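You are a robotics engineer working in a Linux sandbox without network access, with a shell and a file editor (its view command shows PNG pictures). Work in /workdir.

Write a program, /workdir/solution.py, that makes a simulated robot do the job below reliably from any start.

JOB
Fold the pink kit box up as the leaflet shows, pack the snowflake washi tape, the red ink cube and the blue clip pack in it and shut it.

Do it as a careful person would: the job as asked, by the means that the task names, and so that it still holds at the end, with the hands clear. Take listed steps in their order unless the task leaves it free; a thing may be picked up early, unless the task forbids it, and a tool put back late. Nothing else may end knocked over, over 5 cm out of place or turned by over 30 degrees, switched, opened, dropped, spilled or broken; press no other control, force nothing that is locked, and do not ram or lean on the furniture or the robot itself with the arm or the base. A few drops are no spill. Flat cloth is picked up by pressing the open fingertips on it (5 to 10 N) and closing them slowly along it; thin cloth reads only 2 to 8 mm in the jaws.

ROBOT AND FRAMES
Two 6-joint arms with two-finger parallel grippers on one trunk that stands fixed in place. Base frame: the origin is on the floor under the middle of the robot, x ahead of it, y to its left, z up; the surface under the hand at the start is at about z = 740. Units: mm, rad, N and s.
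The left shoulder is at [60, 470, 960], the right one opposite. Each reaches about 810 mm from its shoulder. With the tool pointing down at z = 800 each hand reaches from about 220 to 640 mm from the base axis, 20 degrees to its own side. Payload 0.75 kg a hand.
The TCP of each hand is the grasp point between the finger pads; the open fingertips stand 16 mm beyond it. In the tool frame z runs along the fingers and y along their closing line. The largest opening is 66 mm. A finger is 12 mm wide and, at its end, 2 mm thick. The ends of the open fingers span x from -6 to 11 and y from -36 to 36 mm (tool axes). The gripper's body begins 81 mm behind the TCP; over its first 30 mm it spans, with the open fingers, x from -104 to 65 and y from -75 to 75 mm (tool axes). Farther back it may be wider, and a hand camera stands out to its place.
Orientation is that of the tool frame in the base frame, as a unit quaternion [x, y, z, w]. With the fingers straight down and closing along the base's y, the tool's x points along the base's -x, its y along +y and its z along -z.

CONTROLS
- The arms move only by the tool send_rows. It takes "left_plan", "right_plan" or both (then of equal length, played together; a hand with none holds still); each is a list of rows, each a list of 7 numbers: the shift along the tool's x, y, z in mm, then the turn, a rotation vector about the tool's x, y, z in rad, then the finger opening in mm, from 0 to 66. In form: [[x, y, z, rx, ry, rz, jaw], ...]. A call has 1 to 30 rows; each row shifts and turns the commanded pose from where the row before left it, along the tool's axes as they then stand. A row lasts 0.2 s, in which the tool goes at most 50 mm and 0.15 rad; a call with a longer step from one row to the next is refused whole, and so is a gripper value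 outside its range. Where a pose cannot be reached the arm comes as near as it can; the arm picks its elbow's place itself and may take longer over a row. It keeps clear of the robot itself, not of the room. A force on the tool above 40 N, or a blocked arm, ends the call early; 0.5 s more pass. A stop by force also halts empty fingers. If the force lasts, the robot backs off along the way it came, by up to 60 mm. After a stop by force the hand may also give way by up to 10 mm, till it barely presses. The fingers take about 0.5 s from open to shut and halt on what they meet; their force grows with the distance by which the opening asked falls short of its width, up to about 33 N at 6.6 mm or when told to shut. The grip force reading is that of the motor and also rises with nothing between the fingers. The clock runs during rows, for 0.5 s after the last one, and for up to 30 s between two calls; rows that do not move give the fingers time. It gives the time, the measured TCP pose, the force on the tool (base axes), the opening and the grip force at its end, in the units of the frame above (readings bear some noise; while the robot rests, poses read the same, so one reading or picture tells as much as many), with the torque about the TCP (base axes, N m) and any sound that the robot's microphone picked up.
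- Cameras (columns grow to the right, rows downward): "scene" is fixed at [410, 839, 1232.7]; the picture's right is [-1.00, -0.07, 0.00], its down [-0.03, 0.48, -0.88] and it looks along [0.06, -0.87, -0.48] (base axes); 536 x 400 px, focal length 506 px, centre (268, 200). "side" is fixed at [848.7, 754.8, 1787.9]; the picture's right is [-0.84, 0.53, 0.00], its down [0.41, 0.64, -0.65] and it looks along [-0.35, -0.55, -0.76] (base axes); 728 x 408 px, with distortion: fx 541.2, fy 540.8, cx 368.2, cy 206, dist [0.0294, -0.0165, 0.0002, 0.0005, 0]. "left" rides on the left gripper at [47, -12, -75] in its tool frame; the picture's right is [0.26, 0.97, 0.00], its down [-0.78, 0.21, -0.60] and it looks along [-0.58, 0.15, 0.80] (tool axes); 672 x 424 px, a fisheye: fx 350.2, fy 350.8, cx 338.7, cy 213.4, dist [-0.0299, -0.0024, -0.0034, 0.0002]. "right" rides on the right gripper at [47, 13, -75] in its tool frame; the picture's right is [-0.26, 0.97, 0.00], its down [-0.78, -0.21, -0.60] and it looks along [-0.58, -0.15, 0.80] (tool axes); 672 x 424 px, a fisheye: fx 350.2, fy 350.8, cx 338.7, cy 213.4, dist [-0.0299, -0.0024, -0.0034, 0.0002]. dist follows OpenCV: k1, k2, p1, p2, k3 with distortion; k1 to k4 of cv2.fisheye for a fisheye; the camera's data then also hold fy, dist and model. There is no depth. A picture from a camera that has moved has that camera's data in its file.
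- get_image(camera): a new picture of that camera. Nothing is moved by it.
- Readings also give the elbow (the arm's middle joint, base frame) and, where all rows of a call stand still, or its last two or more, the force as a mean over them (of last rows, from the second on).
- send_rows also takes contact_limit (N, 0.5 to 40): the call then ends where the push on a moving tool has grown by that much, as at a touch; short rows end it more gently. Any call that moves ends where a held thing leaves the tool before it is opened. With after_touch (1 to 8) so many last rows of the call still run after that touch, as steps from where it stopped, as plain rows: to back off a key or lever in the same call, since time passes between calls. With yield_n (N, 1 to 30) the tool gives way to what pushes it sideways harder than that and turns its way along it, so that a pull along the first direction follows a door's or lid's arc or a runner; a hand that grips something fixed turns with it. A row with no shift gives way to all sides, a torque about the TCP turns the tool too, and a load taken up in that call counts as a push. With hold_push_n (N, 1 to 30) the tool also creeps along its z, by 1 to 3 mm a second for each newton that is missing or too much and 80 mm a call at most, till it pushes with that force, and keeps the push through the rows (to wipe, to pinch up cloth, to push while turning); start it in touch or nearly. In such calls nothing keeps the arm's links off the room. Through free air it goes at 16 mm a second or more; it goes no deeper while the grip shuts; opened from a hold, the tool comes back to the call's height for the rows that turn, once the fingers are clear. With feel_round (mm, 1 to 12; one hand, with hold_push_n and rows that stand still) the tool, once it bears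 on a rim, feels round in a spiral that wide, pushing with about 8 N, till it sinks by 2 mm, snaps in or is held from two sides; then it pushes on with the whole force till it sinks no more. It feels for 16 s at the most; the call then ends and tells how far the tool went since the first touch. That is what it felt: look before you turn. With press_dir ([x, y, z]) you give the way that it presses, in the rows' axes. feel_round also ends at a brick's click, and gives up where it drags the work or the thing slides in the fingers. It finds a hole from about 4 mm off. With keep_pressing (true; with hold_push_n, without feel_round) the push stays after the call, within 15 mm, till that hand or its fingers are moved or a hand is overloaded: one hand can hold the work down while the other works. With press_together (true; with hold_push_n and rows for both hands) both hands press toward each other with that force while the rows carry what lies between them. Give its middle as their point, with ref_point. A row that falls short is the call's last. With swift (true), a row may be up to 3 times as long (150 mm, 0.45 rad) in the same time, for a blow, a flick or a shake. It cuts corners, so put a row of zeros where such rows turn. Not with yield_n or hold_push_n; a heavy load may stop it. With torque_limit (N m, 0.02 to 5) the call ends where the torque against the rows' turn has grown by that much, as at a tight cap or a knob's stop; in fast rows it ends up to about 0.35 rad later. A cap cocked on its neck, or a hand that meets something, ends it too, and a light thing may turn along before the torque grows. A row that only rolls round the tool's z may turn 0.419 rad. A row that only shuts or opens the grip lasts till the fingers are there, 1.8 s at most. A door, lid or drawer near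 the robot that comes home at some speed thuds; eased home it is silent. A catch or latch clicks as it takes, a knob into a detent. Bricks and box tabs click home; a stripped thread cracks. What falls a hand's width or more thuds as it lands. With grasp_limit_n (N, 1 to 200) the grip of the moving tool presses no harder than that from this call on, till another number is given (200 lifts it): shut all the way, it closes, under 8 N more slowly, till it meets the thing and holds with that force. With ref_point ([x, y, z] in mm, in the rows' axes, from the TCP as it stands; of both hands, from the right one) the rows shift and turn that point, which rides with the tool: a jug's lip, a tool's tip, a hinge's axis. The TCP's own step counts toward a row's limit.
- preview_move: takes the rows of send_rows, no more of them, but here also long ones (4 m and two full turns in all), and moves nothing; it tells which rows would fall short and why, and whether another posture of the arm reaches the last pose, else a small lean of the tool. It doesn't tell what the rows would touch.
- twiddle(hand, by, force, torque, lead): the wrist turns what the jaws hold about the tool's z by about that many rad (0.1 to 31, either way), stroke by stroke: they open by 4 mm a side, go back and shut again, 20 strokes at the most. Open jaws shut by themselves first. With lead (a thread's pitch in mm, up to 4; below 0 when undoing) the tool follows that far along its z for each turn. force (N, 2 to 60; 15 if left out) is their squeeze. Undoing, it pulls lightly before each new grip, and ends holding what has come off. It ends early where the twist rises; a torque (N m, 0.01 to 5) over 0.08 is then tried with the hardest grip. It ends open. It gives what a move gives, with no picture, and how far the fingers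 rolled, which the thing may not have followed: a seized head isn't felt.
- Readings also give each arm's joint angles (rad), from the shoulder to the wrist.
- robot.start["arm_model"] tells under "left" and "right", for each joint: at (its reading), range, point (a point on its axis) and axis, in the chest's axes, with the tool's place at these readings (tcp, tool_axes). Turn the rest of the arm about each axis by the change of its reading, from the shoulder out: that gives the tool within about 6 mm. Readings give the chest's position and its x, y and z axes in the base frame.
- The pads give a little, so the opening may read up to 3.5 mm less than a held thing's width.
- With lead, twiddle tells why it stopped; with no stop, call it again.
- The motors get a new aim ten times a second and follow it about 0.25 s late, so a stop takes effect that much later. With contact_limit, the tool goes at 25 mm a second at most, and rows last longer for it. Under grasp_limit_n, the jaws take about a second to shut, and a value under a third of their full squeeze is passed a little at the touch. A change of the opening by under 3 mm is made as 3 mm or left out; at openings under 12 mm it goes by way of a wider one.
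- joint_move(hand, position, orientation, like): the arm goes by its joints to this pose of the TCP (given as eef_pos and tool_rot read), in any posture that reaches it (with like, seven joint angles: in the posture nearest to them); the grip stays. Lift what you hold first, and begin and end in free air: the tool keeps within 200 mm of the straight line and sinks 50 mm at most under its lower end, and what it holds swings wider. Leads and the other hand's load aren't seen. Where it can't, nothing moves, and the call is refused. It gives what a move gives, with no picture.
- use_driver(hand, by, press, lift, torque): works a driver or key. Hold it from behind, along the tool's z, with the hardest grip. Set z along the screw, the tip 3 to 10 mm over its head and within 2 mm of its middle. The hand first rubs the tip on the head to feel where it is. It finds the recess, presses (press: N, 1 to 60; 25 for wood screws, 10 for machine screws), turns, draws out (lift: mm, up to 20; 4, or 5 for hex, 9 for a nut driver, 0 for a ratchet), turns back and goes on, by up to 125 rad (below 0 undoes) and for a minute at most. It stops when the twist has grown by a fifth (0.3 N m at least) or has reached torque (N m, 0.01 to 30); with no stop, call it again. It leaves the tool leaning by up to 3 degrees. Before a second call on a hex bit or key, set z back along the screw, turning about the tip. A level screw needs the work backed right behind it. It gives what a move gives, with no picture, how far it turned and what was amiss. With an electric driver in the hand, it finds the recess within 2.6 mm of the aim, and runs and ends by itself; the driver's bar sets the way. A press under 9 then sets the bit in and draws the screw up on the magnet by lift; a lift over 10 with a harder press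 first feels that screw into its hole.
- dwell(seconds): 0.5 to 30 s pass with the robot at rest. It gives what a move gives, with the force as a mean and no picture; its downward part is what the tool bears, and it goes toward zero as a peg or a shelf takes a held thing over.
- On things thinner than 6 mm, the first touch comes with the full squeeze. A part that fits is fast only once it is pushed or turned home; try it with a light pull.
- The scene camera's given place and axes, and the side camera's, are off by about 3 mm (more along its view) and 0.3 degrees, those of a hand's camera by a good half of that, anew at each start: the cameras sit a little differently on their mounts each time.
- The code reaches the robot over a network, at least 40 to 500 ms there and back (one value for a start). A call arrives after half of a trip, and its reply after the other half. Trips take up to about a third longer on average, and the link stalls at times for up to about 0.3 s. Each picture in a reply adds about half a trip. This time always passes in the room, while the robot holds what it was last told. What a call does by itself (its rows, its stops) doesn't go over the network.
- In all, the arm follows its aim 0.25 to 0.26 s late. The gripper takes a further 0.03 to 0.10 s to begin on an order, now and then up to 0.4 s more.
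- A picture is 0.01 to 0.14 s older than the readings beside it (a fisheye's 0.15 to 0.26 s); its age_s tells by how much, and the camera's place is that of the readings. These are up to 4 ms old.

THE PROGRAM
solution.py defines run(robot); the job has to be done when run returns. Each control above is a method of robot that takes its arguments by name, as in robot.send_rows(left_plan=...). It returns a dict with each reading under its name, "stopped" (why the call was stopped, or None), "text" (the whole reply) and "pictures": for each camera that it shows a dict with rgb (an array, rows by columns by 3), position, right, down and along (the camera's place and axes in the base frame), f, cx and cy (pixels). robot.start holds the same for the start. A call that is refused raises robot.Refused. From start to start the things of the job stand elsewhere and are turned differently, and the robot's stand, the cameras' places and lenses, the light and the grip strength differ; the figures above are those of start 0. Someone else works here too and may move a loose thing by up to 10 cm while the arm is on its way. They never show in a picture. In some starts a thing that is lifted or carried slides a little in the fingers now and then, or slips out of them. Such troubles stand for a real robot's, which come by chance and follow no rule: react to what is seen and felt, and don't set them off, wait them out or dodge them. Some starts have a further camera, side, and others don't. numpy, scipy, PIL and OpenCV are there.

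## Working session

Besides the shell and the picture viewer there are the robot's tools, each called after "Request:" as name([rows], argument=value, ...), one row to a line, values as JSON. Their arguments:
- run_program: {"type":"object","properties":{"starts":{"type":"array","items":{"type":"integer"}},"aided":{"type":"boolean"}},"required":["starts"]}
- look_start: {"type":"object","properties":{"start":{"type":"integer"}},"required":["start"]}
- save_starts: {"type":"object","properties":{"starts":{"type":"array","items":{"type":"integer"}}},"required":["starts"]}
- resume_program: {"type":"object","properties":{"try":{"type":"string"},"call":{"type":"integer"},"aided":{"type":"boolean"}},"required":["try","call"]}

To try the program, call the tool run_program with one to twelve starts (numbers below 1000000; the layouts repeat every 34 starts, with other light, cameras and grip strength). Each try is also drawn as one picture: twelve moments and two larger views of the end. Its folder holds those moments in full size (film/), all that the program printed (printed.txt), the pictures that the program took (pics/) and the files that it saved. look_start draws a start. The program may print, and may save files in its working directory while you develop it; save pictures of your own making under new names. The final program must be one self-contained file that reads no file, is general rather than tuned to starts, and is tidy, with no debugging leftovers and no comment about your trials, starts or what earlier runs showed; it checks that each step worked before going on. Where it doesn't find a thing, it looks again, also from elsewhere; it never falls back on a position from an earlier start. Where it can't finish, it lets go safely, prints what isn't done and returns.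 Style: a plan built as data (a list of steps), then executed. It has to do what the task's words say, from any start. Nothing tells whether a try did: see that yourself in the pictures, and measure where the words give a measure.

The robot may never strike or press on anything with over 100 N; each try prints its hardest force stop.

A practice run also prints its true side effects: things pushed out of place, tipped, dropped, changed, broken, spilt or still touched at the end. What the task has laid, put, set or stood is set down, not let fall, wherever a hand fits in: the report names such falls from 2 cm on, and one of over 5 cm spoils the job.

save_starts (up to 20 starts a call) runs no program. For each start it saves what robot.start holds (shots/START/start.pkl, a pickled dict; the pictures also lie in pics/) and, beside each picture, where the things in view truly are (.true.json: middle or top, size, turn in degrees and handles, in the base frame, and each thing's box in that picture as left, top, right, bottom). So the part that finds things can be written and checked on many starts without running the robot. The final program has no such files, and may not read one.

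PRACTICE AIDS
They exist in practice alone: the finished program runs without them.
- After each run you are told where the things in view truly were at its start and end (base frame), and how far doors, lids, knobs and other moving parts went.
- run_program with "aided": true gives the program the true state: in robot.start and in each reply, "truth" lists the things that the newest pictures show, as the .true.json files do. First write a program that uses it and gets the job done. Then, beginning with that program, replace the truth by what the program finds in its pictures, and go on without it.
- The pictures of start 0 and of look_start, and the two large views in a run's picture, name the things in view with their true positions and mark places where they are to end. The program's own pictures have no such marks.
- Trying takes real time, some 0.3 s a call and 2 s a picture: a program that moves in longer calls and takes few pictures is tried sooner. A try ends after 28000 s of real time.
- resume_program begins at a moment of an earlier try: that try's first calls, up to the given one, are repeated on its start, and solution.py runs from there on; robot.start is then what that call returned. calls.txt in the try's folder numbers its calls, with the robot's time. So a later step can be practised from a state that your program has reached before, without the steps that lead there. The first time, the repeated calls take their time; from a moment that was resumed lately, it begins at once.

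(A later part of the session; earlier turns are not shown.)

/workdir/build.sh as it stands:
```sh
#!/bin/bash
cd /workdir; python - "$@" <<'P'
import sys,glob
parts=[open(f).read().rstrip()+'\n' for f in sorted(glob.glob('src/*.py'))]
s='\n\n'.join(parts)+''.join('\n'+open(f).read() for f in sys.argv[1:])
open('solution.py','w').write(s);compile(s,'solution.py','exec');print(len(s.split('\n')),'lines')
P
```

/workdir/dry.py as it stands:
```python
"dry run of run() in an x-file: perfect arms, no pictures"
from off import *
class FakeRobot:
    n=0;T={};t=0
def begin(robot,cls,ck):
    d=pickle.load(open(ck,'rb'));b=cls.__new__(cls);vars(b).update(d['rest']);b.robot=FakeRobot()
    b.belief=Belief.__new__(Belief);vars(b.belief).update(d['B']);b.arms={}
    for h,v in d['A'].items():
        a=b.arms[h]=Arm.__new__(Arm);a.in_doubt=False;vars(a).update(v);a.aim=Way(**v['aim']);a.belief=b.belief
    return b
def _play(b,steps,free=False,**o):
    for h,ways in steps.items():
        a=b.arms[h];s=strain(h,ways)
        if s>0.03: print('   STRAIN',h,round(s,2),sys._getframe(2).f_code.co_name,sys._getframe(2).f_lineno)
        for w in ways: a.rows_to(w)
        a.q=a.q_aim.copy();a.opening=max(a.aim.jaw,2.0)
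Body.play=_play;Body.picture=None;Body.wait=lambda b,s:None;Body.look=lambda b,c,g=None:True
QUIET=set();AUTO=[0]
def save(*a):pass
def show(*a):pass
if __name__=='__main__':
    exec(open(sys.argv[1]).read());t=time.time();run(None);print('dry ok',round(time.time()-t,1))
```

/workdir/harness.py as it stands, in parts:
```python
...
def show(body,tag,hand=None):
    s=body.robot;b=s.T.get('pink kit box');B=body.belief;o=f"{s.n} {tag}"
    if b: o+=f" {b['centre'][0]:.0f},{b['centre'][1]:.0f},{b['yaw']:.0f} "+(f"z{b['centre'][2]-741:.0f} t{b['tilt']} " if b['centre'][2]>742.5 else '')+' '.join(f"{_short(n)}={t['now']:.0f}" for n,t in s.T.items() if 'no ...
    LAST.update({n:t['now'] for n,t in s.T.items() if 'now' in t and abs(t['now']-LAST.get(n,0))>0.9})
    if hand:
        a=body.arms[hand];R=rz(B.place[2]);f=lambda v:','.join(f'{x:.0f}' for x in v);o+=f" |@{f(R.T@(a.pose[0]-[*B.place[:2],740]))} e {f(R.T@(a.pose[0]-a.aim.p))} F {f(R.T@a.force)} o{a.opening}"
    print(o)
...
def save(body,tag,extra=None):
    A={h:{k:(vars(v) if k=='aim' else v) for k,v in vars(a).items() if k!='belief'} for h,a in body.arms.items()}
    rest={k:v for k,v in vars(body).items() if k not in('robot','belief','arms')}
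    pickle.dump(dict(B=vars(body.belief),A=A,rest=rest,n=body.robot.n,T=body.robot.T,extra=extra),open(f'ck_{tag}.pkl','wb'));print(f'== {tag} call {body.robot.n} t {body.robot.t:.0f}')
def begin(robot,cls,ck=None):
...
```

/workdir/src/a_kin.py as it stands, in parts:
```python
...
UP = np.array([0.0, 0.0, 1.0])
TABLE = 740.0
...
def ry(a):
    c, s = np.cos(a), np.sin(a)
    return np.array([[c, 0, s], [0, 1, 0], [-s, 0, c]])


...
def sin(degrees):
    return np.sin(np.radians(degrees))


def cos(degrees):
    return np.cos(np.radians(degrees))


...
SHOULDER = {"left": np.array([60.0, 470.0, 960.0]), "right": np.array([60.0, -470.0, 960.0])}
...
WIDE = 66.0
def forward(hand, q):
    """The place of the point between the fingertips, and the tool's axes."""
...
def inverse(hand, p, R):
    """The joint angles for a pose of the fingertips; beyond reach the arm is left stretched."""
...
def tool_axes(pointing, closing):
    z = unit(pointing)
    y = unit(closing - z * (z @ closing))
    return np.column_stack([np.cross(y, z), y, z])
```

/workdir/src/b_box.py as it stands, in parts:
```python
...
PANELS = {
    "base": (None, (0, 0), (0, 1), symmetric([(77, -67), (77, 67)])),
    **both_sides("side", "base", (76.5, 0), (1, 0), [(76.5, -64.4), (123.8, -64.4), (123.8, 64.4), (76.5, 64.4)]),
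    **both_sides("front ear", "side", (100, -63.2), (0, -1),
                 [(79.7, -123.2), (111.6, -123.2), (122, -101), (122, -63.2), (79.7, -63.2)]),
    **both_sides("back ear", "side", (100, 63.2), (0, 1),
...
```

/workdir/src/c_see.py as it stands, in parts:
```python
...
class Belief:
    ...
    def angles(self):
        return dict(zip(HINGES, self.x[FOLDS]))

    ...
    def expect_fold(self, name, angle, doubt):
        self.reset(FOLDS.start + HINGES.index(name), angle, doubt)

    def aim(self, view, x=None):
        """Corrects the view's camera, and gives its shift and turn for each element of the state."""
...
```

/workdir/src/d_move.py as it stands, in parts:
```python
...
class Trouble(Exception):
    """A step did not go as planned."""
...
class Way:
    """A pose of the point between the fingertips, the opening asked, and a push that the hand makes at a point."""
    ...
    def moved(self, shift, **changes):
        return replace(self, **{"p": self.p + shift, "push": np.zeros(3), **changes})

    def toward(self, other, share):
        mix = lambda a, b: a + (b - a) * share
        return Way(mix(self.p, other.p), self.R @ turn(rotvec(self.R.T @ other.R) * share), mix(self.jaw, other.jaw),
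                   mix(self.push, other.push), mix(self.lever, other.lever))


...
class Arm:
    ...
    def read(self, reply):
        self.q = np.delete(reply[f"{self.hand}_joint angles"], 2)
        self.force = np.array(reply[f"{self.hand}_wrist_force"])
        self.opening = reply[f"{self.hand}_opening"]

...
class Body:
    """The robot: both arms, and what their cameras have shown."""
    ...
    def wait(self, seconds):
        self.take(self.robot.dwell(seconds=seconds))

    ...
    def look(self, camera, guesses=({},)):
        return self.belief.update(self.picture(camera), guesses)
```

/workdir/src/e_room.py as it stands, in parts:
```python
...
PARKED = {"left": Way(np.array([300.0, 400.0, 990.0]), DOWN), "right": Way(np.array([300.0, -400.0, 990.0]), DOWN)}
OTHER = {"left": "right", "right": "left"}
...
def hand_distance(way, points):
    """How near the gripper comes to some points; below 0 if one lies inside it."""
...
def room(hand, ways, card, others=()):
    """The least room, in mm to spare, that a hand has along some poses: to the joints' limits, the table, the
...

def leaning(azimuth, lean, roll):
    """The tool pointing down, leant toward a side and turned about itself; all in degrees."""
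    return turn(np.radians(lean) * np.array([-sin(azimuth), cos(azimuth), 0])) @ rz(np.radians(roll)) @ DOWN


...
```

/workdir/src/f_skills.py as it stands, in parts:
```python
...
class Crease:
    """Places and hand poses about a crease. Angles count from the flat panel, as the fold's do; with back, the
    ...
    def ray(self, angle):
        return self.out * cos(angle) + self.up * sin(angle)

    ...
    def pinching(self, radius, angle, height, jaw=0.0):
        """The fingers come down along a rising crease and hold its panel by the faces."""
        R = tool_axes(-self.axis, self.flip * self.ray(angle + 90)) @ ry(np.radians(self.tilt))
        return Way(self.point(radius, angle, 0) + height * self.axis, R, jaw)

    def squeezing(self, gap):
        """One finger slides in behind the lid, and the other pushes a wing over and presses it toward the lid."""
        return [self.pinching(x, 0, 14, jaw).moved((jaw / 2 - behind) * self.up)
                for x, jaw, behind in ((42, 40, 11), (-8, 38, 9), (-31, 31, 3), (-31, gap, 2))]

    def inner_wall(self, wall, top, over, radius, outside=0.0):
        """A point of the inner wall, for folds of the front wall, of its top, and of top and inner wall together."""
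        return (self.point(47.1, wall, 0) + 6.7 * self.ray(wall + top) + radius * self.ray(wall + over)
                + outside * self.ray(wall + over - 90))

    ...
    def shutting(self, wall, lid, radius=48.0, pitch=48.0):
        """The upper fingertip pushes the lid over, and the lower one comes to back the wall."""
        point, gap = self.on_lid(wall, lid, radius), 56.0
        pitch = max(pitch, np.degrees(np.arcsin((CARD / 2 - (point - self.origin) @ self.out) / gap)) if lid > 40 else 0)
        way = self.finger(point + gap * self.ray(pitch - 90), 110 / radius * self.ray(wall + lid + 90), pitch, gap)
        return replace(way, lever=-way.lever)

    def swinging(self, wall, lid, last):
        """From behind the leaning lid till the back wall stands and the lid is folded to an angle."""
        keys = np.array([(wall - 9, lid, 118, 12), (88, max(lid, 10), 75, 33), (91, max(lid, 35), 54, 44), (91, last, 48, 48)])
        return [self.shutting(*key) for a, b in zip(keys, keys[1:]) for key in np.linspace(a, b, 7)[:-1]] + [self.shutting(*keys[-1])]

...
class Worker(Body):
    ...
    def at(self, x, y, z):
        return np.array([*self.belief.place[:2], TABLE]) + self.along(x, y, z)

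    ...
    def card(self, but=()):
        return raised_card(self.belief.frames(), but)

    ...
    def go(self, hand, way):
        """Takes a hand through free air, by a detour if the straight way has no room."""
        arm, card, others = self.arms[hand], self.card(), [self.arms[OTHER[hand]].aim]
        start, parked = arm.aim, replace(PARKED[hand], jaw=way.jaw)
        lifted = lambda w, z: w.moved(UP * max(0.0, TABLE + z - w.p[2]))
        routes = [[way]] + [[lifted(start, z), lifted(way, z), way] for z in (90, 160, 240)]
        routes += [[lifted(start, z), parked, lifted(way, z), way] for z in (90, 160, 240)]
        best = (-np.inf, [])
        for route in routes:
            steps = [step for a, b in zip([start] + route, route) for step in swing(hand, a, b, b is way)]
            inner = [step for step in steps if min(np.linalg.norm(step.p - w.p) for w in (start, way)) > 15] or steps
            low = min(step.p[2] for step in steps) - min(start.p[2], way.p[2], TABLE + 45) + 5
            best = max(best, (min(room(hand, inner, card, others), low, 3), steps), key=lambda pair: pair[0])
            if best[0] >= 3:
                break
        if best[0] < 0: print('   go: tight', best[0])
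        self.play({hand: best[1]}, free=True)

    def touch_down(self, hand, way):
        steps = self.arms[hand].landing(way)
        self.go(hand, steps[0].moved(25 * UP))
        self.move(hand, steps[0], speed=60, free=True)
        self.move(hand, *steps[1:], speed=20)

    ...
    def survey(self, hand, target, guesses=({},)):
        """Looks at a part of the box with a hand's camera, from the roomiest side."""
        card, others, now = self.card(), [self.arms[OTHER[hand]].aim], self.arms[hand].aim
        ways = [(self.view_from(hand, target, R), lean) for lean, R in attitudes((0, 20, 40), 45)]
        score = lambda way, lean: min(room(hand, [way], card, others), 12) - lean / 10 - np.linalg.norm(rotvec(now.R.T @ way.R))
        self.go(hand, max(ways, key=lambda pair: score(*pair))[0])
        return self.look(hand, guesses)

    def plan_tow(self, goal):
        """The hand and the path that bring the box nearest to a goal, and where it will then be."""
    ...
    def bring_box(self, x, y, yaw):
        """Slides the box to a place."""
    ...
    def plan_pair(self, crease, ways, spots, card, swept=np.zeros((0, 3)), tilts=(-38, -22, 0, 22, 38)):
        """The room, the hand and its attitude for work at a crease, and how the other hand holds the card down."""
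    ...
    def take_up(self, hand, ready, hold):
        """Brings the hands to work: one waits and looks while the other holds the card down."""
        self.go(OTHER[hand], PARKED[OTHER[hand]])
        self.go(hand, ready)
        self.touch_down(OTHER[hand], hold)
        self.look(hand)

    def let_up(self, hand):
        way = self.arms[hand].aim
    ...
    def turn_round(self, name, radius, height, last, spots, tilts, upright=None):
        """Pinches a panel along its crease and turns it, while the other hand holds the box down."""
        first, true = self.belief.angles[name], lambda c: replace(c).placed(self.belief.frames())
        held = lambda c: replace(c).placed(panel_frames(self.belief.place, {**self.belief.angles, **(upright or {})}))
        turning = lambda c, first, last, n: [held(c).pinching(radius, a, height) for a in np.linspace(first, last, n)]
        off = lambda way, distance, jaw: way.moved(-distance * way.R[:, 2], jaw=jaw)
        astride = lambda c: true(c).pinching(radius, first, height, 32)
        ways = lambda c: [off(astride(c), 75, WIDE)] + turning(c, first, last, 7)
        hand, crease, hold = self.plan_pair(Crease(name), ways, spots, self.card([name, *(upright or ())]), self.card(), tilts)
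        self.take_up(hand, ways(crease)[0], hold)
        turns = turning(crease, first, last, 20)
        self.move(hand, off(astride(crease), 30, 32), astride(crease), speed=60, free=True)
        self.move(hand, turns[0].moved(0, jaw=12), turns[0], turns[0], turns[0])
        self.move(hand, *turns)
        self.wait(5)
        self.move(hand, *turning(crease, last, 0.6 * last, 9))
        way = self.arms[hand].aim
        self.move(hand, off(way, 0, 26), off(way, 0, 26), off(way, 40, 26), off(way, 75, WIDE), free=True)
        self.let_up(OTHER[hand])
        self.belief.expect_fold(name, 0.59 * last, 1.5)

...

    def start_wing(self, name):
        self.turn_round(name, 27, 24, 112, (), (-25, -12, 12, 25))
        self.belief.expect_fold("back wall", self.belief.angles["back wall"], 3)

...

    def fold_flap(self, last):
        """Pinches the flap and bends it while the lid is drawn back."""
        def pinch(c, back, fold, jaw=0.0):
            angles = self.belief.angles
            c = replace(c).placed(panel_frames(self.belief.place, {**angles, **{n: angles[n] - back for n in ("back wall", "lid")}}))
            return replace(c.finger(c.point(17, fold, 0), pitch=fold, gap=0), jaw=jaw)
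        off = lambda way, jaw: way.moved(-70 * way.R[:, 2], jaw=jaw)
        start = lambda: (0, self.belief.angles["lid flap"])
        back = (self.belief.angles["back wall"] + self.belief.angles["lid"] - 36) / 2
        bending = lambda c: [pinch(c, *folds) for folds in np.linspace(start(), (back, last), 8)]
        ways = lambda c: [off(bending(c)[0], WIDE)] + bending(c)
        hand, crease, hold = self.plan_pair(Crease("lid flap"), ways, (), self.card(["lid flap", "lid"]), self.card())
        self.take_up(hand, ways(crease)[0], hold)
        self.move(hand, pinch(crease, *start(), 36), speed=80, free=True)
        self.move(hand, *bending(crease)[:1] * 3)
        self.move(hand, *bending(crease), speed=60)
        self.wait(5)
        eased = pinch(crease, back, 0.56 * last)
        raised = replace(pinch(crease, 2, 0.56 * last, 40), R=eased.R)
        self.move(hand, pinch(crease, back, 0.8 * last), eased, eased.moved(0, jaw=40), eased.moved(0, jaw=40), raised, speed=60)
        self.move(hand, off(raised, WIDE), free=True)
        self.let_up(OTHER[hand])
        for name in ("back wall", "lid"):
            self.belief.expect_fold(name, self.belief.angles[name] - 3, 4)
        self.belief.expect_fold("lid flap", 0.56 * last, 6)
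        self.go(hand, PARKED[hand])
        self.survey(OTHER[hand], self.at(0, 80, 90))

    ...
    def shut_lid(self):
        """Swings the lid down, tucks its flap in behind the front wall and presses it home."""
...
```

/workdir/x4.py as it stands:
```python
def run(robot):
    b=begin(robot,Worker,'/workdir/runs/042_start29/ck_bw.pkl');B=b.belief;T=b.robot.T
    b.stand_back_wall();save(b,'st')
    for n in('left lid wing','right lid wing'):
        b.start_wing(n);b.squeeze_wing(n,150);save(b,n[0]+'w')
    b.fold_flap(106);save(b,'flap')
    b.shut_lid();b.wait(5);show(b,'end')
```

```bash
cd /workdir && python - <<'E'
s=open('src/f_skills.py').read()
a=s.index("    def start_wing(");b=s.index("    def fold_flap(")
s=s[:a]+'''    def fold_wing(self, name):
        self.turn_round(name, 32, 28, 145, (), (-30, -24, 24, 30))
        self.belief.expect_fold("back wall", self.belief.angles["back wall"], 3)

'''+s[b:]
a=s.index("    def squeezing(");b=s.index("    def inner_wall(")
s=s[:a]+s[b:]
s=s.replace('''        ways = lambda c: [off(astride(c), 75, WIDE)] + turning(c, first, last, 7)
        hand, crease, hold = self.plan_pair(Crease(name), ways, spots, self.card([name, *(upright or ())]), self.card(), tilts)''','''        ways = lambda c: [off(astride(replace(c, tilt=c.tilt / 2)), 75, WIDE), off(astride(c), 30, 32)] + turning(c, first, last, 7)
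        hand, crease, hold = self.plan_pair(Crease(name), ways, spots, self.card([name, *(upright or ())]), self.card(), tilts)''')
s=s.replace('''        self.touch_down(OTHER[hand], hold)
        self.look(hand)
''','''        self.touch_down(OTHER[hand], hold)
        if not self.look(hand):
            raise Trouble("the box is not where it was")
''')
open('src/f_skills.py','w').write(s)
open('x4.py','w').write('''def run(robot):
    b=begin(robot,Worker,'/workdir/runs/043_start29/ck_st.pkl');B=b.belief;T=b.robot.T;QUIET.add('let_up')
    b.bring_box(338,70,0);save(b,'mv')
    for n in('left lid wing','right lid wing'):
        b.fold_wing(n);save(b,n[0]+'w')
    b.fold_flap(106);save(b,'flap')
    b.shut_lid();b.wait(5);show(b,'end')
''')
E
./build.sh harness.py x4.py; python dry.py x4.py
```

```text
1349 lines
   plan -10 left ('left lid wing', 1, 24)Traceback (most recent call last):
  File "/workdir/dry.py", line 22, in <module>
    exec(open(sys.argv[1]).read());t=time.time();run(None);print('dry ok',round(time.time()-t,1))
                                                 ~~~^^^^^^
  File "<string>", line 5, in run
  File "/workdir/src/f_skills.py", line 394, in fold_wing
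    self.turn_round(name, 32, 28, 145, (), (-30, -24, 24, 30))
    ~~~~~~~~~~~~~~~^^^^^^^^^^^^^^^^^^^^^^^^^^^^^^^^^^^^^^^^^^^
  File "/workdir/src/f_skills.py", line 375, in turn_round
    hand, crease, hold = self.plan_pair(Crease(name), ways, spots, self.card([name, *(upright or ())]), self.card(), tilts)
                         ~~~~~~~~~~~~~~^^^^^^^^^^^^^^^^^^^^^^^^^^^^^^^^^^^^^^^^^^^^^^^^^^^^^^^^^^^^^^^^^^^^^^^^^^^^^^^^^^^^
  File "/workdir/src/f_skills.py", line 293, in plan_pair
    raise Trouble("there is no room for both hands")
off.Trouble: there is no room for both hands
```

```bash
cd /workdir && python - <<'E'
s=open('src/f_skills.py').read()
s=s.replace("R = tool_axes(-self.axis, self.flip * self.ray(angle + 90)) @ ry(np.radians(self.tilt))","R = tool_axes(-self.axis * cos(self.tilt) - self.ray(angle) * sin(self.tilt), self.flip * self.ray(angle + 90))")
s=s.replace("(), (-30, -24, 24, 30))","(), (26, 32))")
s=s.replace("self.card([name, *(upright or ())]), self.card(), tilts)","self.card([PANELS[name][0]]), self.card(), tilts)")
open('src/f_skills.py','w').write(s)
E
./build.sh harness.py x4.py; python dry.py x4.py
```

```text
1349 lines
   plan 25 left ('left lid wing', 1, 26)
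   plan 27 left ('right lid wing', -1, 26)
   plan 30 left ('lid flap', 1, 0)
   plan 22 left ('back wall', 1, 0)
dry ok 1.0
```

Request:
resume_program(try="043_start29", call=449, aided=true)

```text
start 29: the program crashed; ended at 1154 s after 5 calls; force stops 1, the hardest at 46 N; side effects: kb board was pushed out of place; kit box lid is still touched; picture: runs/044_start29/film.png
truly, at the start (base frame, mm): pink kit box middle [396.0, 140.0, 741.0], turned -16.0 degrees; snowflake washi tape middle [475.0, -236.0, 757.0], turned -97.0 degrees; pink kit box inside top [396.0, 142.0, 743.0], turned -16.0 degrees; red ink cube middle [400.0, -213.0, 757.0], turned 71.0 degrees; blue clip pack middle [336.0, -166.0, 757.0], turned 57.0 degrees; goods board middle [403.0, -205.0, 744.0], turned 63.0 degrees; pink kit box front wall middle [371.0, 53.0, 741.0], turned to -0.0 degrees (shut 90.0, open 0.0); pink kit box left front ear middle [275.0, 78.0, 741.0], turned to -0.0 degrees (shut 90.0, open 0.0); pink kit box wall top middle [364.0, 27.0, 741.0], turned to -0.0 degrees (shut 90.0, open 0.0); pink kit box inner wall middle [357.0, 2.0, 741.0], turned to 0.0 degrees (shut 90.0, open 0.0); pink kit box left side middle [299.0, 167.0, 741.0], turned to -0.0 degrees (shut 90.0, open 0.0); pink kit box right front ear middle [467.0, 24.0, 741.0], turned to -0.0 degrees (shut 90.0, open 0.0); pink kit box back wall middle [420.0, 227.0, 741.0], turned to -0.0 degrees (shut 90.0, open 0.0); pink kit box right side middle [492.0, 113.0, 741.0], turned to -0.0 degrees (shut 90.0, open 0.0); pink kit box left back ear middle [324.0, 254.0, 741.0], turned to 0.0 degrees (shut 90.0, open 0.0); pink kit box right back ear middle [516.0, 200.0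, 741.0], turned to 0.0 degrees (shut 90.0, open 0.0)
truly, at the end (base frame, mm): pink kit box middle [361.0, -5.0, 741.0], turned 0.0 degrees; snowflake washi tape middle [474.0, -326.0, 757.0], turned -93.0 degrees; pink kit box inside top [361.0, -3.0, 743.0], turned 0.0 degrees; red ink cube middle [398.0, -304.0, 757.0], turned 75.0 degrees; blue clip pack middle [331.0, -263.0, 757.0], turned 61.0 degrees; pink kit box lid middle [361.0, 0.0, 793.0], turned to 85.4 degrees (shut 90.0, open 0.0); pink kit box wall top middle [361.0, -68.0, 789.0], turned to 84.5 degrees (shut 90.0, open 0.0); pink kit box back wall middle [361.0, 61.0, 765.0], turned to 90.5 degrees (shut 90.0, open 0.0); pink kit box inner wall middle [361.0, -65.0, 766.0], turned to 94.6 degrees (shut 90.0, open 0.0); pink kit box right lid wing middle [450.0, -3.0, 796.0], turned to -9.4 degrees (shut 90.0, open 0.0); pink kit box lid flap middle [361.0, -80.0, 799.0], turned to -1.3 degrees (shut 90.0, open 0.0); pink kit box right side middle [438.0, -5.0, 765.0], turned to 88.9 degrees (shut 90.0, open 0.0); pink kit box right back ear middle [411.0, 58.0, 765.0], turned to 90.1 degrees (shut 90.0, open 0.0); pink kit box front wall middle [361.0, -72.0, 765.0], turned to 89.4 degrees (shut 90.0, open 0.0); pink kit box left back ear middle [310.0, 58.0, 765.0], turned to 90.1 degrees (shut 90.0, open 0.0); pink kit box left side middle [284.0, -5.0, 765.0], turned to 88.9 degrees (shut 90.0, open 0.0)
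truly, parts that move: pink kit box front wall turns from 90 (shut) to 0 (open) degrees: -0 at the start, -0 to 89.5 on the way, 89.4 at the end; pink kit box left front ear turns from 90 (shut) to 0 (open) degrees: -0 at the start, -0 to 89.9 on the way, 89.8 at the end; pink kit box wall top turns from 90 (shut) to 0 (open) degrees: -0 at the start, -0 to 84.5 on the way, 84.5 at the end; pink kit box inner wall turns from 90 (shut) to 0 (open) degrees: 0 at the start, 0 to 99.6 on the way, 94.6 at the end; pink kit box left side turns from 90 (shut) to 0 (open) degrees: -0 at the start, -0 to 88.9 on the way, 88.9 at the end; pink kit box right front ear turns from 90 (shut) to 0 (open) degrees: -0 at the start, -0 to 89.9 on the way, 89.8 at the end; pink kit box back wall turns from 90 (shut) to 0 (open) degrees: -0 at the start, -0 to 90.6 on the way, 90.5 at the end; pink kit box right side turns from 90 (shut) to 0 (open) degrees: -0 at the start, -0 to 88.9 on the way, 88.9 at the end
   re-anchor [ -3.7  69.2  19.9  10.1 -43.2  -0.2]
   ! 454 stops so far: 1, the hardest at 46 N | stopped in row 2 (left hand): the force on the tool passed its limit at 46 N (the readings are from after the stop); the commanded pose is now the measured one
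Traceback (most recent call last):
  File "solution.py", line 1344, in run
    b.bring_box(338,70,0);save(b,'mv')
    ~~~~~~~~~~~^^^^^^^^^^
  File "solution.py", line 1029, in bring_box
    self.drag(hand, path)
    ~~~~~~~~~^^^^^^^^^^^^
  File "solution.py", line 980, in drag
    self.touch_down(hand, first)
    ~~~~~~~~~~~~~~~^^^^^^^^^^^^^
  File "solution.py", line 931, in touch_down
    self.move(hand, *steps[1:], speed=20)
    ~~~~~~~~~^^^^^^^^^^^^^^^^^^^^^^^^^^^^
  File "solution.py", line 650, in move
    self.play({hand: self.arms[hand].line(ways, speed)}, **options)
    ~~~~~~~~~^^^^^^^^^^^^^^^^^^^^^^^^^^^^^^^^^^^^^^^^^^^^^^^^^^^^^^
  File "solution.py", line 1335, in _pl
    try: _play(b,steps,free,**o)
         ~~~~~^^^^^^^^^^^^^^^^^^
  File "solution.py", line 643, in play
    raise Trouble(f"the move was stopped: {reply['stopped']}")
<run_path>.Trouble: the move was stopped: stopped in row 2 (left hand): the force on the tool passed its limit at 46 N (the readings are from after the stop); the commanded pose is now the measured one
```

```bash
cd /workdir && cat > t18.py <<'E'
from dry import *
b=begin(None,Worker,'/workdir/runs/043_start29/ck_st.pkl');B=b.belief
print(B.angles)
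hand,path,place=b.plan_tow(np.array([338,70,0.]));print(hand,path[0].p,path[0].R,path[-1].p)
print('from',b.arms[hand].aim.p)
op=Body.play
def pl(b,steps,free=False,**o):
    for h,W in steps.items():
        print(h,[(w.p.round().astype(int).tolist(),round(hand_distance(w,b.card()))) for w in W])
    op(b,steps,free,**o)
Body.play=pl
b.go('right',PARKED['right']);b.touch_down(hand,path[0])
E
python t18.py; cat runs/044_start29/calls.txt | tail -6
```

```text
{'right side': np.float64(88.7742130355152), 'left side': np.float64(89.0389427791863), 'right front ear': np.float64(90.0), 'left front ear': np.float64(90.0), 'right back ear': np.float64(86.35816991822284), 'left back ear': np.float64(86.79804091677177), 'front wall': np.float64(89.24762301211692), 'wall top': np.float64(79.95867233008778), 'inner wall': np.float64(99.49358472470603), 'back wall': np.float64(47.51195065172744), 'lid': np.float64(32.27879673346896), 'right lid wing': np.float64(0.4057116511390222), 'left lid wing': np.float64(-0.013001208214450069), 'lid flap': np.float64(-0.3329224269517653)}
left [356.62  14.74 743.98] [[-0.87 -0.5   0.  ]
 [-0.48  0.84  0.26]
 [-0.13  0.22 -0.97]] [340.37  67.39 743.98]
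from [355.77 218.88 873.52]
right [([367, -50, 929], 99), ([375, -82, 939], 99), ([381, -115, 949], 99), ([383, -147, 957], 99), ([383, -179, 965], 99), ([381, -210, 972], 99), ([375, -241, 977], 99), ([368, -271, 982], 99), ([358, -300, 986], 99), ([346, -327, 988], 99), ([333, -353, 990], 99), ([317, -378, 991], 99), ([307, -391, 990], 99), ([302, -398, 990], 99), ([300, -400, 990], 99)]
left [([343, 219, 884], 70), ([330, 221, 893], 70), ([318, 226, 900], 73), ([308, 233, 906], 76), ([299, 242, 912], 82), ([291, 252, 916], 90), ([286, 265, 921], 99), ([282, 278, 925], 99), ([281, 293, 930], 99), ([281, 309, 936], 99), ([283, 326, 943], 99), ([286, 344, 952], 99), ([290, 362, 963], 99), ([295, 381, 975], 99), ([300, 400, 990], 99), ([323, 380, 996], 99), ([344, 357, 998], 99), ([363, 331, 998], 99), ([380, 304, 995], 99), ([394, 274, 989], 99), ([404, 244, 980], 94), ([411, 212, 969], 64), ([415, 180, 955], 34), ([415, 149, 939], 4), ([411, 118, 920], 15), ([403, 89, 900], 33), ([391, 61, 878], 46), ([376, 36, 855], 43), ([358, 13, 830], 49), ([358, 13, 801], 35), ([358, 13, 784], 26), ([358, 13, 775], 21), ([358, 13, 773], 20)]
left [([358, 13, 764], 14), ([358, 13, 756], 10), ([358, 13, 748], 8)]
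left [([357, 14, 746], 8), ([357, 15, 744], 8), ([357, 15, 744], 8), ([357, 15, 744], 8), ([357, 15, 744], 8)]
449 1138.9 s get_image
450 1143.3 s send_rows
451 1150.2 s send_rows
452 1151.6 s send_rows
453 1153.0 s send_rows
454 1154.1 s send_rows
```

View /workdir/runs/044_start29/film/11_1154s.png

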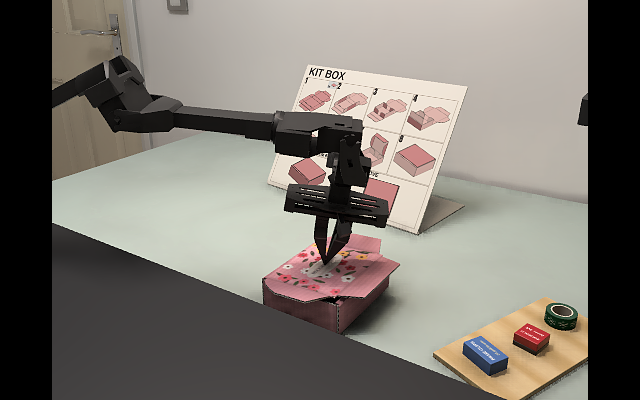

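```bash
cd /workdir && python - <<'E'
s=open('src/f_skills.py').read()
old=s[s.index("            inner = [step for step in steps if min("):s.index("            if best[0] >= 3:")]
new='''            low = min(step.p[2] for step in steps) - min(start.p[2], way.p[2], TABLE + 45) + 5
            best = max(best, (min(passage(hand, [start] + steps, card, others), low, 3), steps), key=lambda pair: pair[0])
'''
s=s.replace(old,new)
open('src/f_skills.py','w').write(s)
s=open('src/e_room.py').read()
s=s.replace('''def leaning(''','''def passage(hand, steps, card, others):
    """The least room on a route; away from its ends, and between its steps too, the card gets a wider berth."""
    out = lambda way: min(np.linalg.norm(way.p - end.p) for end in (steps[0], steps[-1]))
    spare = room(hand, [step for step in steps if out(step) > 15] or steps[-1:], card, others)
    for a, b in zip(steps, steps[1:]):
        if spare > -20 and hand_distance(a, card) < 60:
            between = [a.toward(b, share) for share in (0.25, 0.5, 0.75, 1)]
            spare = min([spare] + [hand_distance(way, card) - min(11, out(way) / 6 - 3) for way in between])
    return spare


def leaning(''')
open('src/e_room.py','w').write(s)
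E
./build.sh harness.py x4.py; python t18.py | tail -3 | cut -c1-900; python dry.py x4.py
```

```text
1359 lines
left [([343, 219, 884], 70), ([330, 221, 893], 70), ([318, 226, 900], 73), ([308, 233, 906], 76), ([299, 242, 912], 82), ([291, 252, 916], 90), ([286, 265, 921], 99), ([282, 278, 925], 99), ([281, 293, 930], 99), ([281, 309, 936], 99), ([283, 326, 943], 99), ([286, 344, 952], 99), ([290, 362, 963], 99), ([295, 381, 975], 99), ([300, 400, 990], 99), ([323, 380, 996], 99), ([344, 357, 998], 99), ([363, 331, 998], 99), ([380, 304, 995], 99), ([394, 274, 989], 99), ([404, 244, 980], 94), ([411, 212, 969], 64), ([415, 180, 955], 34), ([415, 149, 939], 4), ([411, 118, 920], 15), ([403, 89, 900], 33), ([391, 61, 878], 46), ([376, 36, 855], 43), ([358, 13, 830], 49), ([358, 13, 801], 35), ([358, 13, 784], 26), ([358, 13, 775], 21), ([358, 13, 773], 20)]
left [([358, 13, 764], 14), ([358, 13, 756], 10), ([358, 13, 748], 8)]
left [([357, 14, 746], 8), ([357, 15, 744], 8), ([357, 15, 744], 8), ([357, 15, 744], 8), ([357, 15, 744], 8)]
   go: tight -10.940454543686645
   plan 25 left ('left lid wing', 1, 26)
   plan 27 left ('right lid wing', -1, 26)
   plan 30 left ('lid flap', 1, 0)
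   plan 22 left ('back wall', 1, 0)
dry ok 1.1
```

```bash
cd /workdir && python - <<'E'
s=open('src/f_skills.py').read()
old=s[s.index("        lifted = lambda w, z:"):s.index("        best = (-np.inf, [])")]
new='''        routes = [[way]] + [climb(hand, start, z) + by + climb(hand, way, z)[::-1] + [way]
                            for by in ([], [parked]) for z in (90, 150, 230, 290)]
'''
s=s.replace(old,new)
open('src/f_skills.py','w').write(s)
s=open('src/e_room.py').read()
s=s.replace('''def leaning(''','''def climb(hand, way, height):
    """Ways that bring a hand to a height: first straight up, then by the shoulder, which is never out of reach."""
    up = way.moved(UP * max(0.0, TABLE + min(height, 110) - way.p[2]))
    q = inverse(hand, up.p, up.R)
    q[1] -= max(0.0, TABLE + height - up.p[2]) / np.linalg.norm((up.p - SHOULDER[hand])[:2])
    return [up, Way(*forward(hand, q), way.jaw)]


def leaning(''')
open('src/e_room.py','w').write(s)
E
./build.sh harness.py x4.py; python t18.py | tail -3 | cut -c1-900; python dry.py x4.py
```

```text
1366 lines
left [([363, 218, 907], 62), ([366, 217, 942], 70), ([366, 217, 976], 78), ([363, 218, 1010], 87), ([360, 203, 1014], 79), ([356, 189, 1016], 74), ([352, 176, 1017], 74), ([349, 165, 1016], 76), ([345, 154, 1015], 76), ([343, 145, 1014], 76), ([341, 136, 1011], 72), ([341, 127, 1009], 69), ([341, 119, 1007], 68), ([342, 111, 1004], 68), ([344, 102, 1003], 70), ([346, 94, 1001], 74), ([349, 85, 1001], 78), ([352, 76, 1001], 84), ([355, 67, 1002], 91), ([358, 57, 1005], 98), ([360, 47, 1008], 99), ([362, 37, 1013], 99), ([363, 27, 1018], 99), ([362, 17, 1025], 99), ([361, 8, 1033], 99), ([363, 5, 996], 99), ([363, 4, 959], 99), ([363, 5, 923], 91), ([361, 8, 886], 72), ([358, 13, 850], 49), ([359, 12, 811], 41), ([358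, 13, 788], 28), ([358, 13, 776], 22), ([358, 13, 773], 20)]
left [([358, 13, 764], 14), ([358, 13, 756], 10), ([358, 13, 748], 8)]
left [([357, 14, 746], 8), ([357, 15, 744], 8), ([357, 15, 744], 8), ([357, 15, 744], 8), ([357, 15, 744], 8)]
   plan 25 left ('left lid wing', 1, 26)
   plan 27 left ('right lid wing', -1, 26)
   plan 30 left ('lid flap', 1, 0)
   plan 22 left ('back wall', 1, 0)
dry ok 1.1
```

Request:
resume_program(try="043_start29", call=449, aided=true)

```text
start 29: the program ran to its end; ended at 1375 s after 85 calls; force stops 0; side effects: kb board was pushed out of place; kit box lid is still touched; picture: runs/045_start29/film.png
truly, at the start (base frame, mm): pink kit box middle [396.0, 140.0, 741.0], turned -16.0 degrees; snowflake washi tape middle [475.0, -236.0, 757.0], turned -97.0 degrees; pink kit box inside top [396.0, 142.0, 743.0], turned -16.0 degrees; red ink cube middle [400.0, -213.0, 757.0], turned 71.0 degrees; blue clip pack middle [336.0, -166.0, 757.0], turned 57.0 degrees; goods board middle [403.0, -205.0, 744.0], turned 63.0 degrees; pink kit box front wall middle [371.0, 53.0, 741.0], turned to -0.0 degrees (shut 90.0, open 0.0); pink kit box left front ear middle [275.0, 78.0, 741.0], turned to -0.0 degrees (shut 90.0, open 0.0); pink kit box wall top middle [364.0, 27.0, 741.0], turned to -0.0 degrees (shut 90.0, open 0.0); pink kit box inner wall middle [357.0, 2.0, 741.0], turned to 0.0 degrees (shut 90.0, open 0.0); pink kit box left side middle [299.0, 167.0, 741.0], turned to -0.0 degrees (shut 90.0, open 0.0); pink kit box right front ear middle [467.0, 24.0, 741.0], turned to -0.0 degrees (shut 90.0, open 0.0); pink kit box back wall middle [420.0, 227.0, 741.0], turned to -0.0 degrees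 (shut 90.0, open 0.0); pink kit box right side middle [492.0, 113.0, 741.0], turned to -0.0 degrees (shut 90.0, open 0.0); pink kit box left back ear middle [324.0, 254.0, 741.0], turned to 0.0 degrees (shut 90.0, open 0.0); pink kit box right back ear middle [516.0, 200.0, 741.0], turned to 0.0 degrees (shut 90.0, open 0.0)
truly, at the end (base frame, mm): pink kit box middle [344.0, 62.0, 742.0], turned -1.0 degrees; snowflake washi tape middle [474.0, -326.0, 757.0], turned -93.0 degrees; pink kit box inside top [344.0, 64.0, 743.0], turned -1.0 degrees; red ink cube middle [398.0, -304.0, 757.0], turned 75.0 degrees; blue clip pack middle [331.0, -263.0, 757.0], turned 61.0 degrees; pink kit box lid middle [344.0, 120.0, 837.0], turned to 57.5 degrees (shut 90.0, open 0.0); pink kit box wall top middle [343.0, -1.0, 789.0], turned to 86.8 degrees (shut 90.0, open 0.0); pink kit box lid flap middle [344.0, 73.0, 901.0], turned to 23.1 degrees (shut 90.0, open 0.0); pink kit box front wall middle [343.0, -5.0, 765.0], turned to 89.4 degrees (shut 90.0, open 0.0); pink kit box right lid wing middle [418.0, 102.0, 830.0], turned to 83.5 degrees (shut 90.0, open 0.0); pink kit box left lid wing middle [270.0, 104.0, 830.0], turned to 83.7 degrees (shut 90.0, open 0.0); pink kit box back wall middle [344.0, 140.0, 763.0], turned to 62.6 degrees (shut 90.0, open 0.0); pink kit box right back ear middle [395.0, 126.0, 765.0], turned to 87.4 degrees (shut 90.0, open 0.0); pink kit box left back ear middle [294.0, 127.0, 765.0], turned to 87.4 degrees (shut 90.0, open 0.0); pink kit box right side middle [421.0, 62.0, 765.0], turned to 89.0 degrees (shut 90.0, open 0.0); pink kit box left side middle [267.0, 63.0, 765.0], turned to 89.0 degrees (shut 90.0, open 0.0)
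truly, parts that move: pink kit box front wall turns from 90 (shut) to 0 (open) degrees: -0 at the start, -0 to 90.6 on the way, 89.4 at the end; pink kit box left front ear turns from 90 (shut) to 0 (open) degrees: -0 at the start, -0 to 89.9 on the way, 89.6 at the end; pink kit box wall top turns from 90 (shut) to 0 (open) degrees: -0 at the start, -0 to 86.8 on the way, 86.8 at the end; pink kit box inner wall turns from 90 (shut) to 0 (open) degrees: 0 at the start, 0 to 95.3 on the way, 92.3 at the end; pink kit box left side turns from 90 (shut) to 0 (open) degrees: -0 at the start, -0 to 89 on the way, 89 at the end; pink kit box right front ear turns from 90 (shut) to 0 (open) degrees: -0 at the start, -0 to 89.9 on the way, 89.6 at the end; pink kit box back wall turns from 90 (shut) to 0 (open) degrees: -0 at the start, -0 to 90.6 on the way, 62.6 at the end; pink kit box right side turns from 90 (shut) to 0 (open) degrees: -0 at the start, -0 to 89 on the way, 89 at the end
 1163
   plan 24 left ('left lid wing', 1, 26)
   look 466 left ok (66, 109) [340.4  67.1  -0.2] wt=80/84 iw=99/95
468 turn_roun:1152 l 344,64,-1 fw=89 lfe=90 wt=84 iw=95 ls=89 rfe=90 bw=45 rs=89 lbe=86 rbe=86 flap=1 lid=31 rlw=1 |@-103,117,122 e 1,1,-1 F -1,-0,1 o1.9
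470 turn_roun:1153 l 344,64,-1 bw=47 llw=143 flap=-15 |@-47,97,127 e -1,-1,-1 F 2,-1,1 o1.9
472 turn_roun:1155 l 344,64,-1 wt=85 iw=94 llw=88 flap=-1 lid=30 |@-74,83,130 e 0,-1,1 F 1,-3,-1 o1.9
== lw call 475 t 1211
   plan 27 left ('right lid wing', -1, 26)
   look 481 left ok (58, 75) [339.8  66.7  -0.2] wt=80/85 iw=99/94
483 turn_roun:1152 l 343,64,-1 bw=48 llw=84 rlw=0 |@105,116,125 e 1,-0,1 F 1,-1,-0 o1.9
485 turn_roun:1153 l 343,64,-1 bw=46 flap=-12 lid=32 rlw=142 |@47,99,127 e 1,0,-0 F 3,-3,-1 o1.9
487 turn_roun:1155 l 343,64,-1 wt=86 iw=93 flap=-1 lid=31 rlw=86 |@75,85,130 e 1,0,1 F -3,4,1 o1.9
== rw call 490 t 1260
   plan 30 left ('lid flap', 1, 0)
   look 496 left ok (163, 170) [339.8  66.8  -0.3] wt=80/86 iw=99/93
498 fold_flap:1184 l 343,64,-1 bw=47 flap=0 rlw=84 |@1,128,169 e 1,-0,-3 F 1,1,0 o1.9
499 fold_flap:1185 l 343,64,0 flap=100 lid=28 |@0,195,101 e 0,-1,-1 F -2,3,1 o1.9
501 fold_flap:1189 l 343,64,-1 flap=57 lid=31 |@1,123,163 e 1,0,-1 F -1,3,0 o39.8
   look 507 right ok (174, 180) [339.7  66.9  -0.3] wt=80/87 iw=99/92 lid=26/31
== flap call 507 t 1312
   plan 21 left ('back wall', 1, 0)
   look 513 left ok (38, 47) [339.6  66.7  -0.2] wt=80/87 iw=99/92 lid=27/31
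515 swing_lid:1248 l 342,63,0 bw=71 lbe=88 rbe=88 lid=51 |@1,51,94 e 1,-2,1 F -3,2,3 o55.9
516 swing_lid:1249 l 342,63,0 bw=75 lid=58 |@2,48,81 e 2,-6,8 F -3,3,8 o55.2
517 swing_lid:1250 l 342,63,-1 bw=88 lbe=89 rbe=89 llw=87 flap=63 lid=64 rlw=87 |@3,33,78 e 3,-14,21 F -7,7,25 o53.8
520 shut_lid:1268 l 343,63,-1 z2 t1 bw=87 flap=39 lid=88 |@2,31,69 e 2,-14,16 F -2,-2,10 o54.5
522 shut_lid:1271 r 343,64,-1  |@-4,-48,75 e -4,3,2 F -1,-2,1 o0.0
523 shut_lid:1273 l 343,64,-1  |@3,29,69 e 3,-15,18 F -4,0,17 o54.5
524 shut_lid:1273 l 343,64,-1  |@3,30,67 e 3,-14,19 F -5,2,21 o54.2
525 shut_lid:1273 l 343,64,-1 bw=88 flap=31 |@3,28,66 e 3,-15,20 F -5,3,22 o54.5
526 shut_lid:1276 r 343,64,-1  |@2,-87,100 e 2,-0,0 F 2,2,-3 o0.0
527 shut_lid:1277 l 343,64,-1 bw=91 lid=86 |@3,25,65 e 3,-18,26 F -9,5,32 o54.2
528 shut_lid:1279 r 344,64,-1 flap=30 |@0,-35,61 e 0,0,1 F -2,-2,2 o0.0
529 shut_lid:1280 r 344,64,-1 flap=3 lid=88 |@1,-34,57 e 1,1,2 F -1,-0,13 o0.0
534 end 344,62,-1 bw=63 lbe=87 rbe=87 llw=84 flap=23 lid=58 rlw=84
```

```bash
cd /workdir && python - <<'E'
s=open('src/f_skills.py').read()
old=s[s.index("        keys = np.array([(wall - 9"):s.index("        return [self.shutting(*key) for a, b")]
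new='''        first = [np.interp(wall + lid, (52, 75), values) for values in ((118, 42), (12, 30))]
        keys = np.array([(wall - 9, lid, *first), (80, max(lid, 10) + 6, 42, 33), (91, 44, 42, 36), (91, last, 48, 48)])
'''
s=s.replace(old,new).replace("if lid > 40 else 0)","if lid > 44 else 0)")
open('src/f_skills.py','w').write(s)
open('x4.py','w').write('''def run(robot):
    b=begin(robot,Worker,'/workdir/runs/045_start29/ck_flap.pkl');B=b.belief;T=b.robot.T
    b.shut_lid();b.wait(5);show(b,'end');b.go('left',PARKED['left']);b.survey('right',b.at(0,0,50));b.wait(20);show(b,'end')
''')
E
./build.sh harness.py x4.py; python dry.py x4.py
```

```text
1363 lines
   plan 13 left ('back wall', 1, 0)
   go: tight -13.454328896690603
dry ok 0.2
```

Request:
resume_program(try="045_start29", call=507, aided=true)

```text
start 29: the program ran to its end; ended at 1405 s after 31 calls; force stops 0; side effects: kb board was pushed out of place; picture: runs/046_start29/film.png
truly, at the start (base frame, mm): pink kit box middle [396.0, 140.0, 741.0], turned -16.0 degrees; snowflake washi tape middle [475.0, -236.0, 757.0], turned -97.0 degrees; pink kit box inside top [396.0, 142.0, 743.0], turned -16.0 degrees; red ink cube middle [400.0, -213.0, 757.0], turned 71.0 degrees; blue clip pack middle [336.0, -166.0, 757.0], turned 57.0 degrees; goods board middle [403.0, -205.0, 744.0], turned 63.0 degrees; pink kit box front wall middle [371.0, 53.0, 741.0], turned to -0.0 degrees (shut 90.0, open 0.0); pink kit box left front ear middle [275.0, 78.0, 741.0], turned to -0.0 degrees (shut 90.0, open 0.0); pink kit box wall top middle [364.0, 27.0, 741.0], turned to -0.0 degrees (shut 90.0, open 0.0); pink kit box inner wall middle [357.0, 2.0, 741.0], turned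 to 0.0 degrees (shut 90.0, open 0.0); pink kit box left side middle [299.0, 167.0, 741.0], turned to -0.0 degrees (shut 90.0, open 0.0); pink kit box right front ear middle [467.0, 24.0, 741.0], turned to -0.0 degrees (shut 90.0, open 0.0); pink kit box back wall middle [420.0, 227.0, 741.0], turned to -0.0 degrees (shut 90.0, open 0.0); pink kit box right side middle [492.0, 113.0, 741.0], turned to -0.0 degrees (shut 90.0, open 0.0); pink kit box left back ear middle [324.0, 254.0, 741.0], turned to 0.0 degrees (shut 90.0, open 0.0); pink kit box right back ear middle [516.0, 200.0, 741.0], turned to 0.0 degrees (shut 90.0, open 0.0)
truly, at the end (base frame, mm): pink kit box middle [342.0, 62.0, 741.0], turned -1.0 degrees; snowflake washi tape middle [474.0, -326.0, 757.0], turned -93.0 degrees; pink kit box inside top [342.0, 64.0, 743.0], turned -1.0 degrees; red ink cube middle [398.0, -304.0, 757.0], turned 75.0 degrees; blue clip pack middle [331.0, -263.0, 757.0], turned 61.0 degrees; pink kit box wall top middle [341.0, -1.0, 789.0], turned to 86.7 degrees (shut 90.0, open 0.0); pink kit box lid middle [342.0, 69.0, 785.0], turned to 95.6 degrees (shut 90.0, open 0.0); pink kit box inner wall middle [341.0, 3.0, 766.0], turned to 92.4 degrees (shut 90.0, open 0.0); pink kit box front wall middle [341.0, -5.0, 765.0], turned to 89.4 degrees (shut 90.0, open 0.0); pink kit box lid flap middle [341.0, 7.0, 763.0], turned to 84.0 degrees (shut 90.0, open 0.0); pink kit box right lid wing middle [415.0, 66.0, 768.0], turned to 87.8 degrees (shut 90.0, open 0.0); pink kit box right side middle [419.0, 61.0, 765.0], turned to 89.8 degrees (shut 90.0, open 0.0); pink kit box left lid wing middle [269.0, 69.0, 768.0], turned to 87.8 degrees (shut 90.0, open 0.0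); pink kit box left side middle [265.0, 64.0, 765.0], turned to 89.8 degrees (shut 90.0, open 0.0); pink kit box back wall middle [343.0, 130.0, 765.0], turned to 87.5 degrees (shut 90.0, open 0.0); pink kit box right back ear middle [393.0, 125.0, 765.0], turned to 89.5 degrees (shut 90.0, open 0.0)
truly, parts that move: pink kit box front wall turns from 90 (shut) to 0 (open) degrees: -0 at the start, -0 to 89.5 on the way, 89.4 at the end; pink kit box left front ear turns from 90 (shut) to 0 (open) degrees: -0 at the start, -0 to -0 on the way, -0 at the end; pink kit box wall top turns from 90 (shut) to 0 (open) degrees: -0 at the start, -0 to 86.7 on the way, 86.7 at the end; pink kit box inner wall turns from 90 (shut) to 0 (open) degrees: 0 at the start, 0 to 95.3 on the way, 92.4 at the end; pink kit box left side turns from 90 (shut) to 0 (open) degrees: -0 at the start, -0 to 89.8 on the way, 89.8 at the end; pink kit box right front ear turns from 90 (shut) to 0 (open) degrees: -0 at the start, -0 to -0 on the way, -0 at the end; pink kit box back wall turns from 90 (shut) to 0 (open) degrees: -0 at the start, -0 to 90.5 on the way, 87.5 at the end; pink kit box right side turns from 90 (shut) to 0 (open) degrees: -0 at the start, -0 to 89.8 on the way, 89.8 at the end
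   plan 13 left ('back wall', 1, 0)
   look 513 left ok (40, 44) [339.5  66.6  -0.2] wt=80/87 iw=99/92 lid=27/31
515 swing_lid:1249 l 343,64,-1 fw=89 lfe=90 wt=87 iw=92 ls=89 rfe=90 bw=72 rs=89 lbe=88 rbe=88 llw=84 flap=57 lid=50 rlw=84 |@0,73,64 e 0,-2,0 F -1,2,3 o56.2
516 swing_lid:1250 l 343,64,-1 bw=86 lbe=89 rbe=89 llw=86 lid=55 rlw=86 |@0,53,56 e 0,-1,-1 F -2,3,3 o56.4
517 swing_lid:1251 l 343,64,-1 bw=90 lid=59 |@1,48,54 e 1,1,-3 F -0,3,-1 o55.9
518 let_up:1080 r 342,60,-1 flap=54 lid=56 |@1,-46,64 e 1,-2,-3 F 2,1,-3 o19.9
520 shut_lid:1269 l 342,57,-1 lid=63 |@0,44,54 e 0,-2,1 F -0,1,0 o56.2
522 shut_lid:1272 r 341,63,-1 bw=89 flap=103 lid=67 |@1,-53,72 e 1,-2,-0 F -1,-6,3 o0.0
523 shut_lid:1274 l 342,63,-1 bw=85 flap=97 lid=75 |@2,46,52 e 2,1,1 F -2,5,3 o56.2
524 shut_lid:1274 l 342,64,-1 llw=87 flap=92 lid=79 rlw=87 |@2,45,48 e 2,1,-1 F -2,4,5 o56.4
525 shut_lid:1274 l 342,64,-1 bw=86 lid=83 |@2,44,45 e 2,1,-1 F -2,4,3 o56.2
526 shut_lid:1277 r 342,62,-1  |@1,-88,99 e 1,-1,-1 F 1,2,-2 o0.0
527 shut_lid:1278 l 342,62,-1 flap=88 lid=92 |@2,42,38 e 2,-1,0 F -2,1,4 o56.2
528 shut_lid:1280 r 342,62,-1  |@-0,-36,59 e -0,-1,-1 F -1,-2,2 o0.0
529 shut_lid:1281 r 342,62,-1 bw=88 flap=84 lid=95 |@-1,-37,48 e -1,-2,-7 F -0,1,8 o0.0
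530 let_up:1080 l 342,62,-1  |@-0,42,48 e -0,-1,-2 F -0,-0,-2 o55.9
532 let_up:1080 r 342,62,-1  |@0,-35,66 e 0,-0,-1 F 1,2,-2 o0.0
534 end 342,62,-1 
   go: tight -12.93724880876412
   look 537 right FAIL (90, 270) [339.5  66.6  -0.2] wt=80/87 iw=99/92 bw=35/88 lid=27/96 rlw=84/88 flap=58/84
538 end 342,62,-1
```

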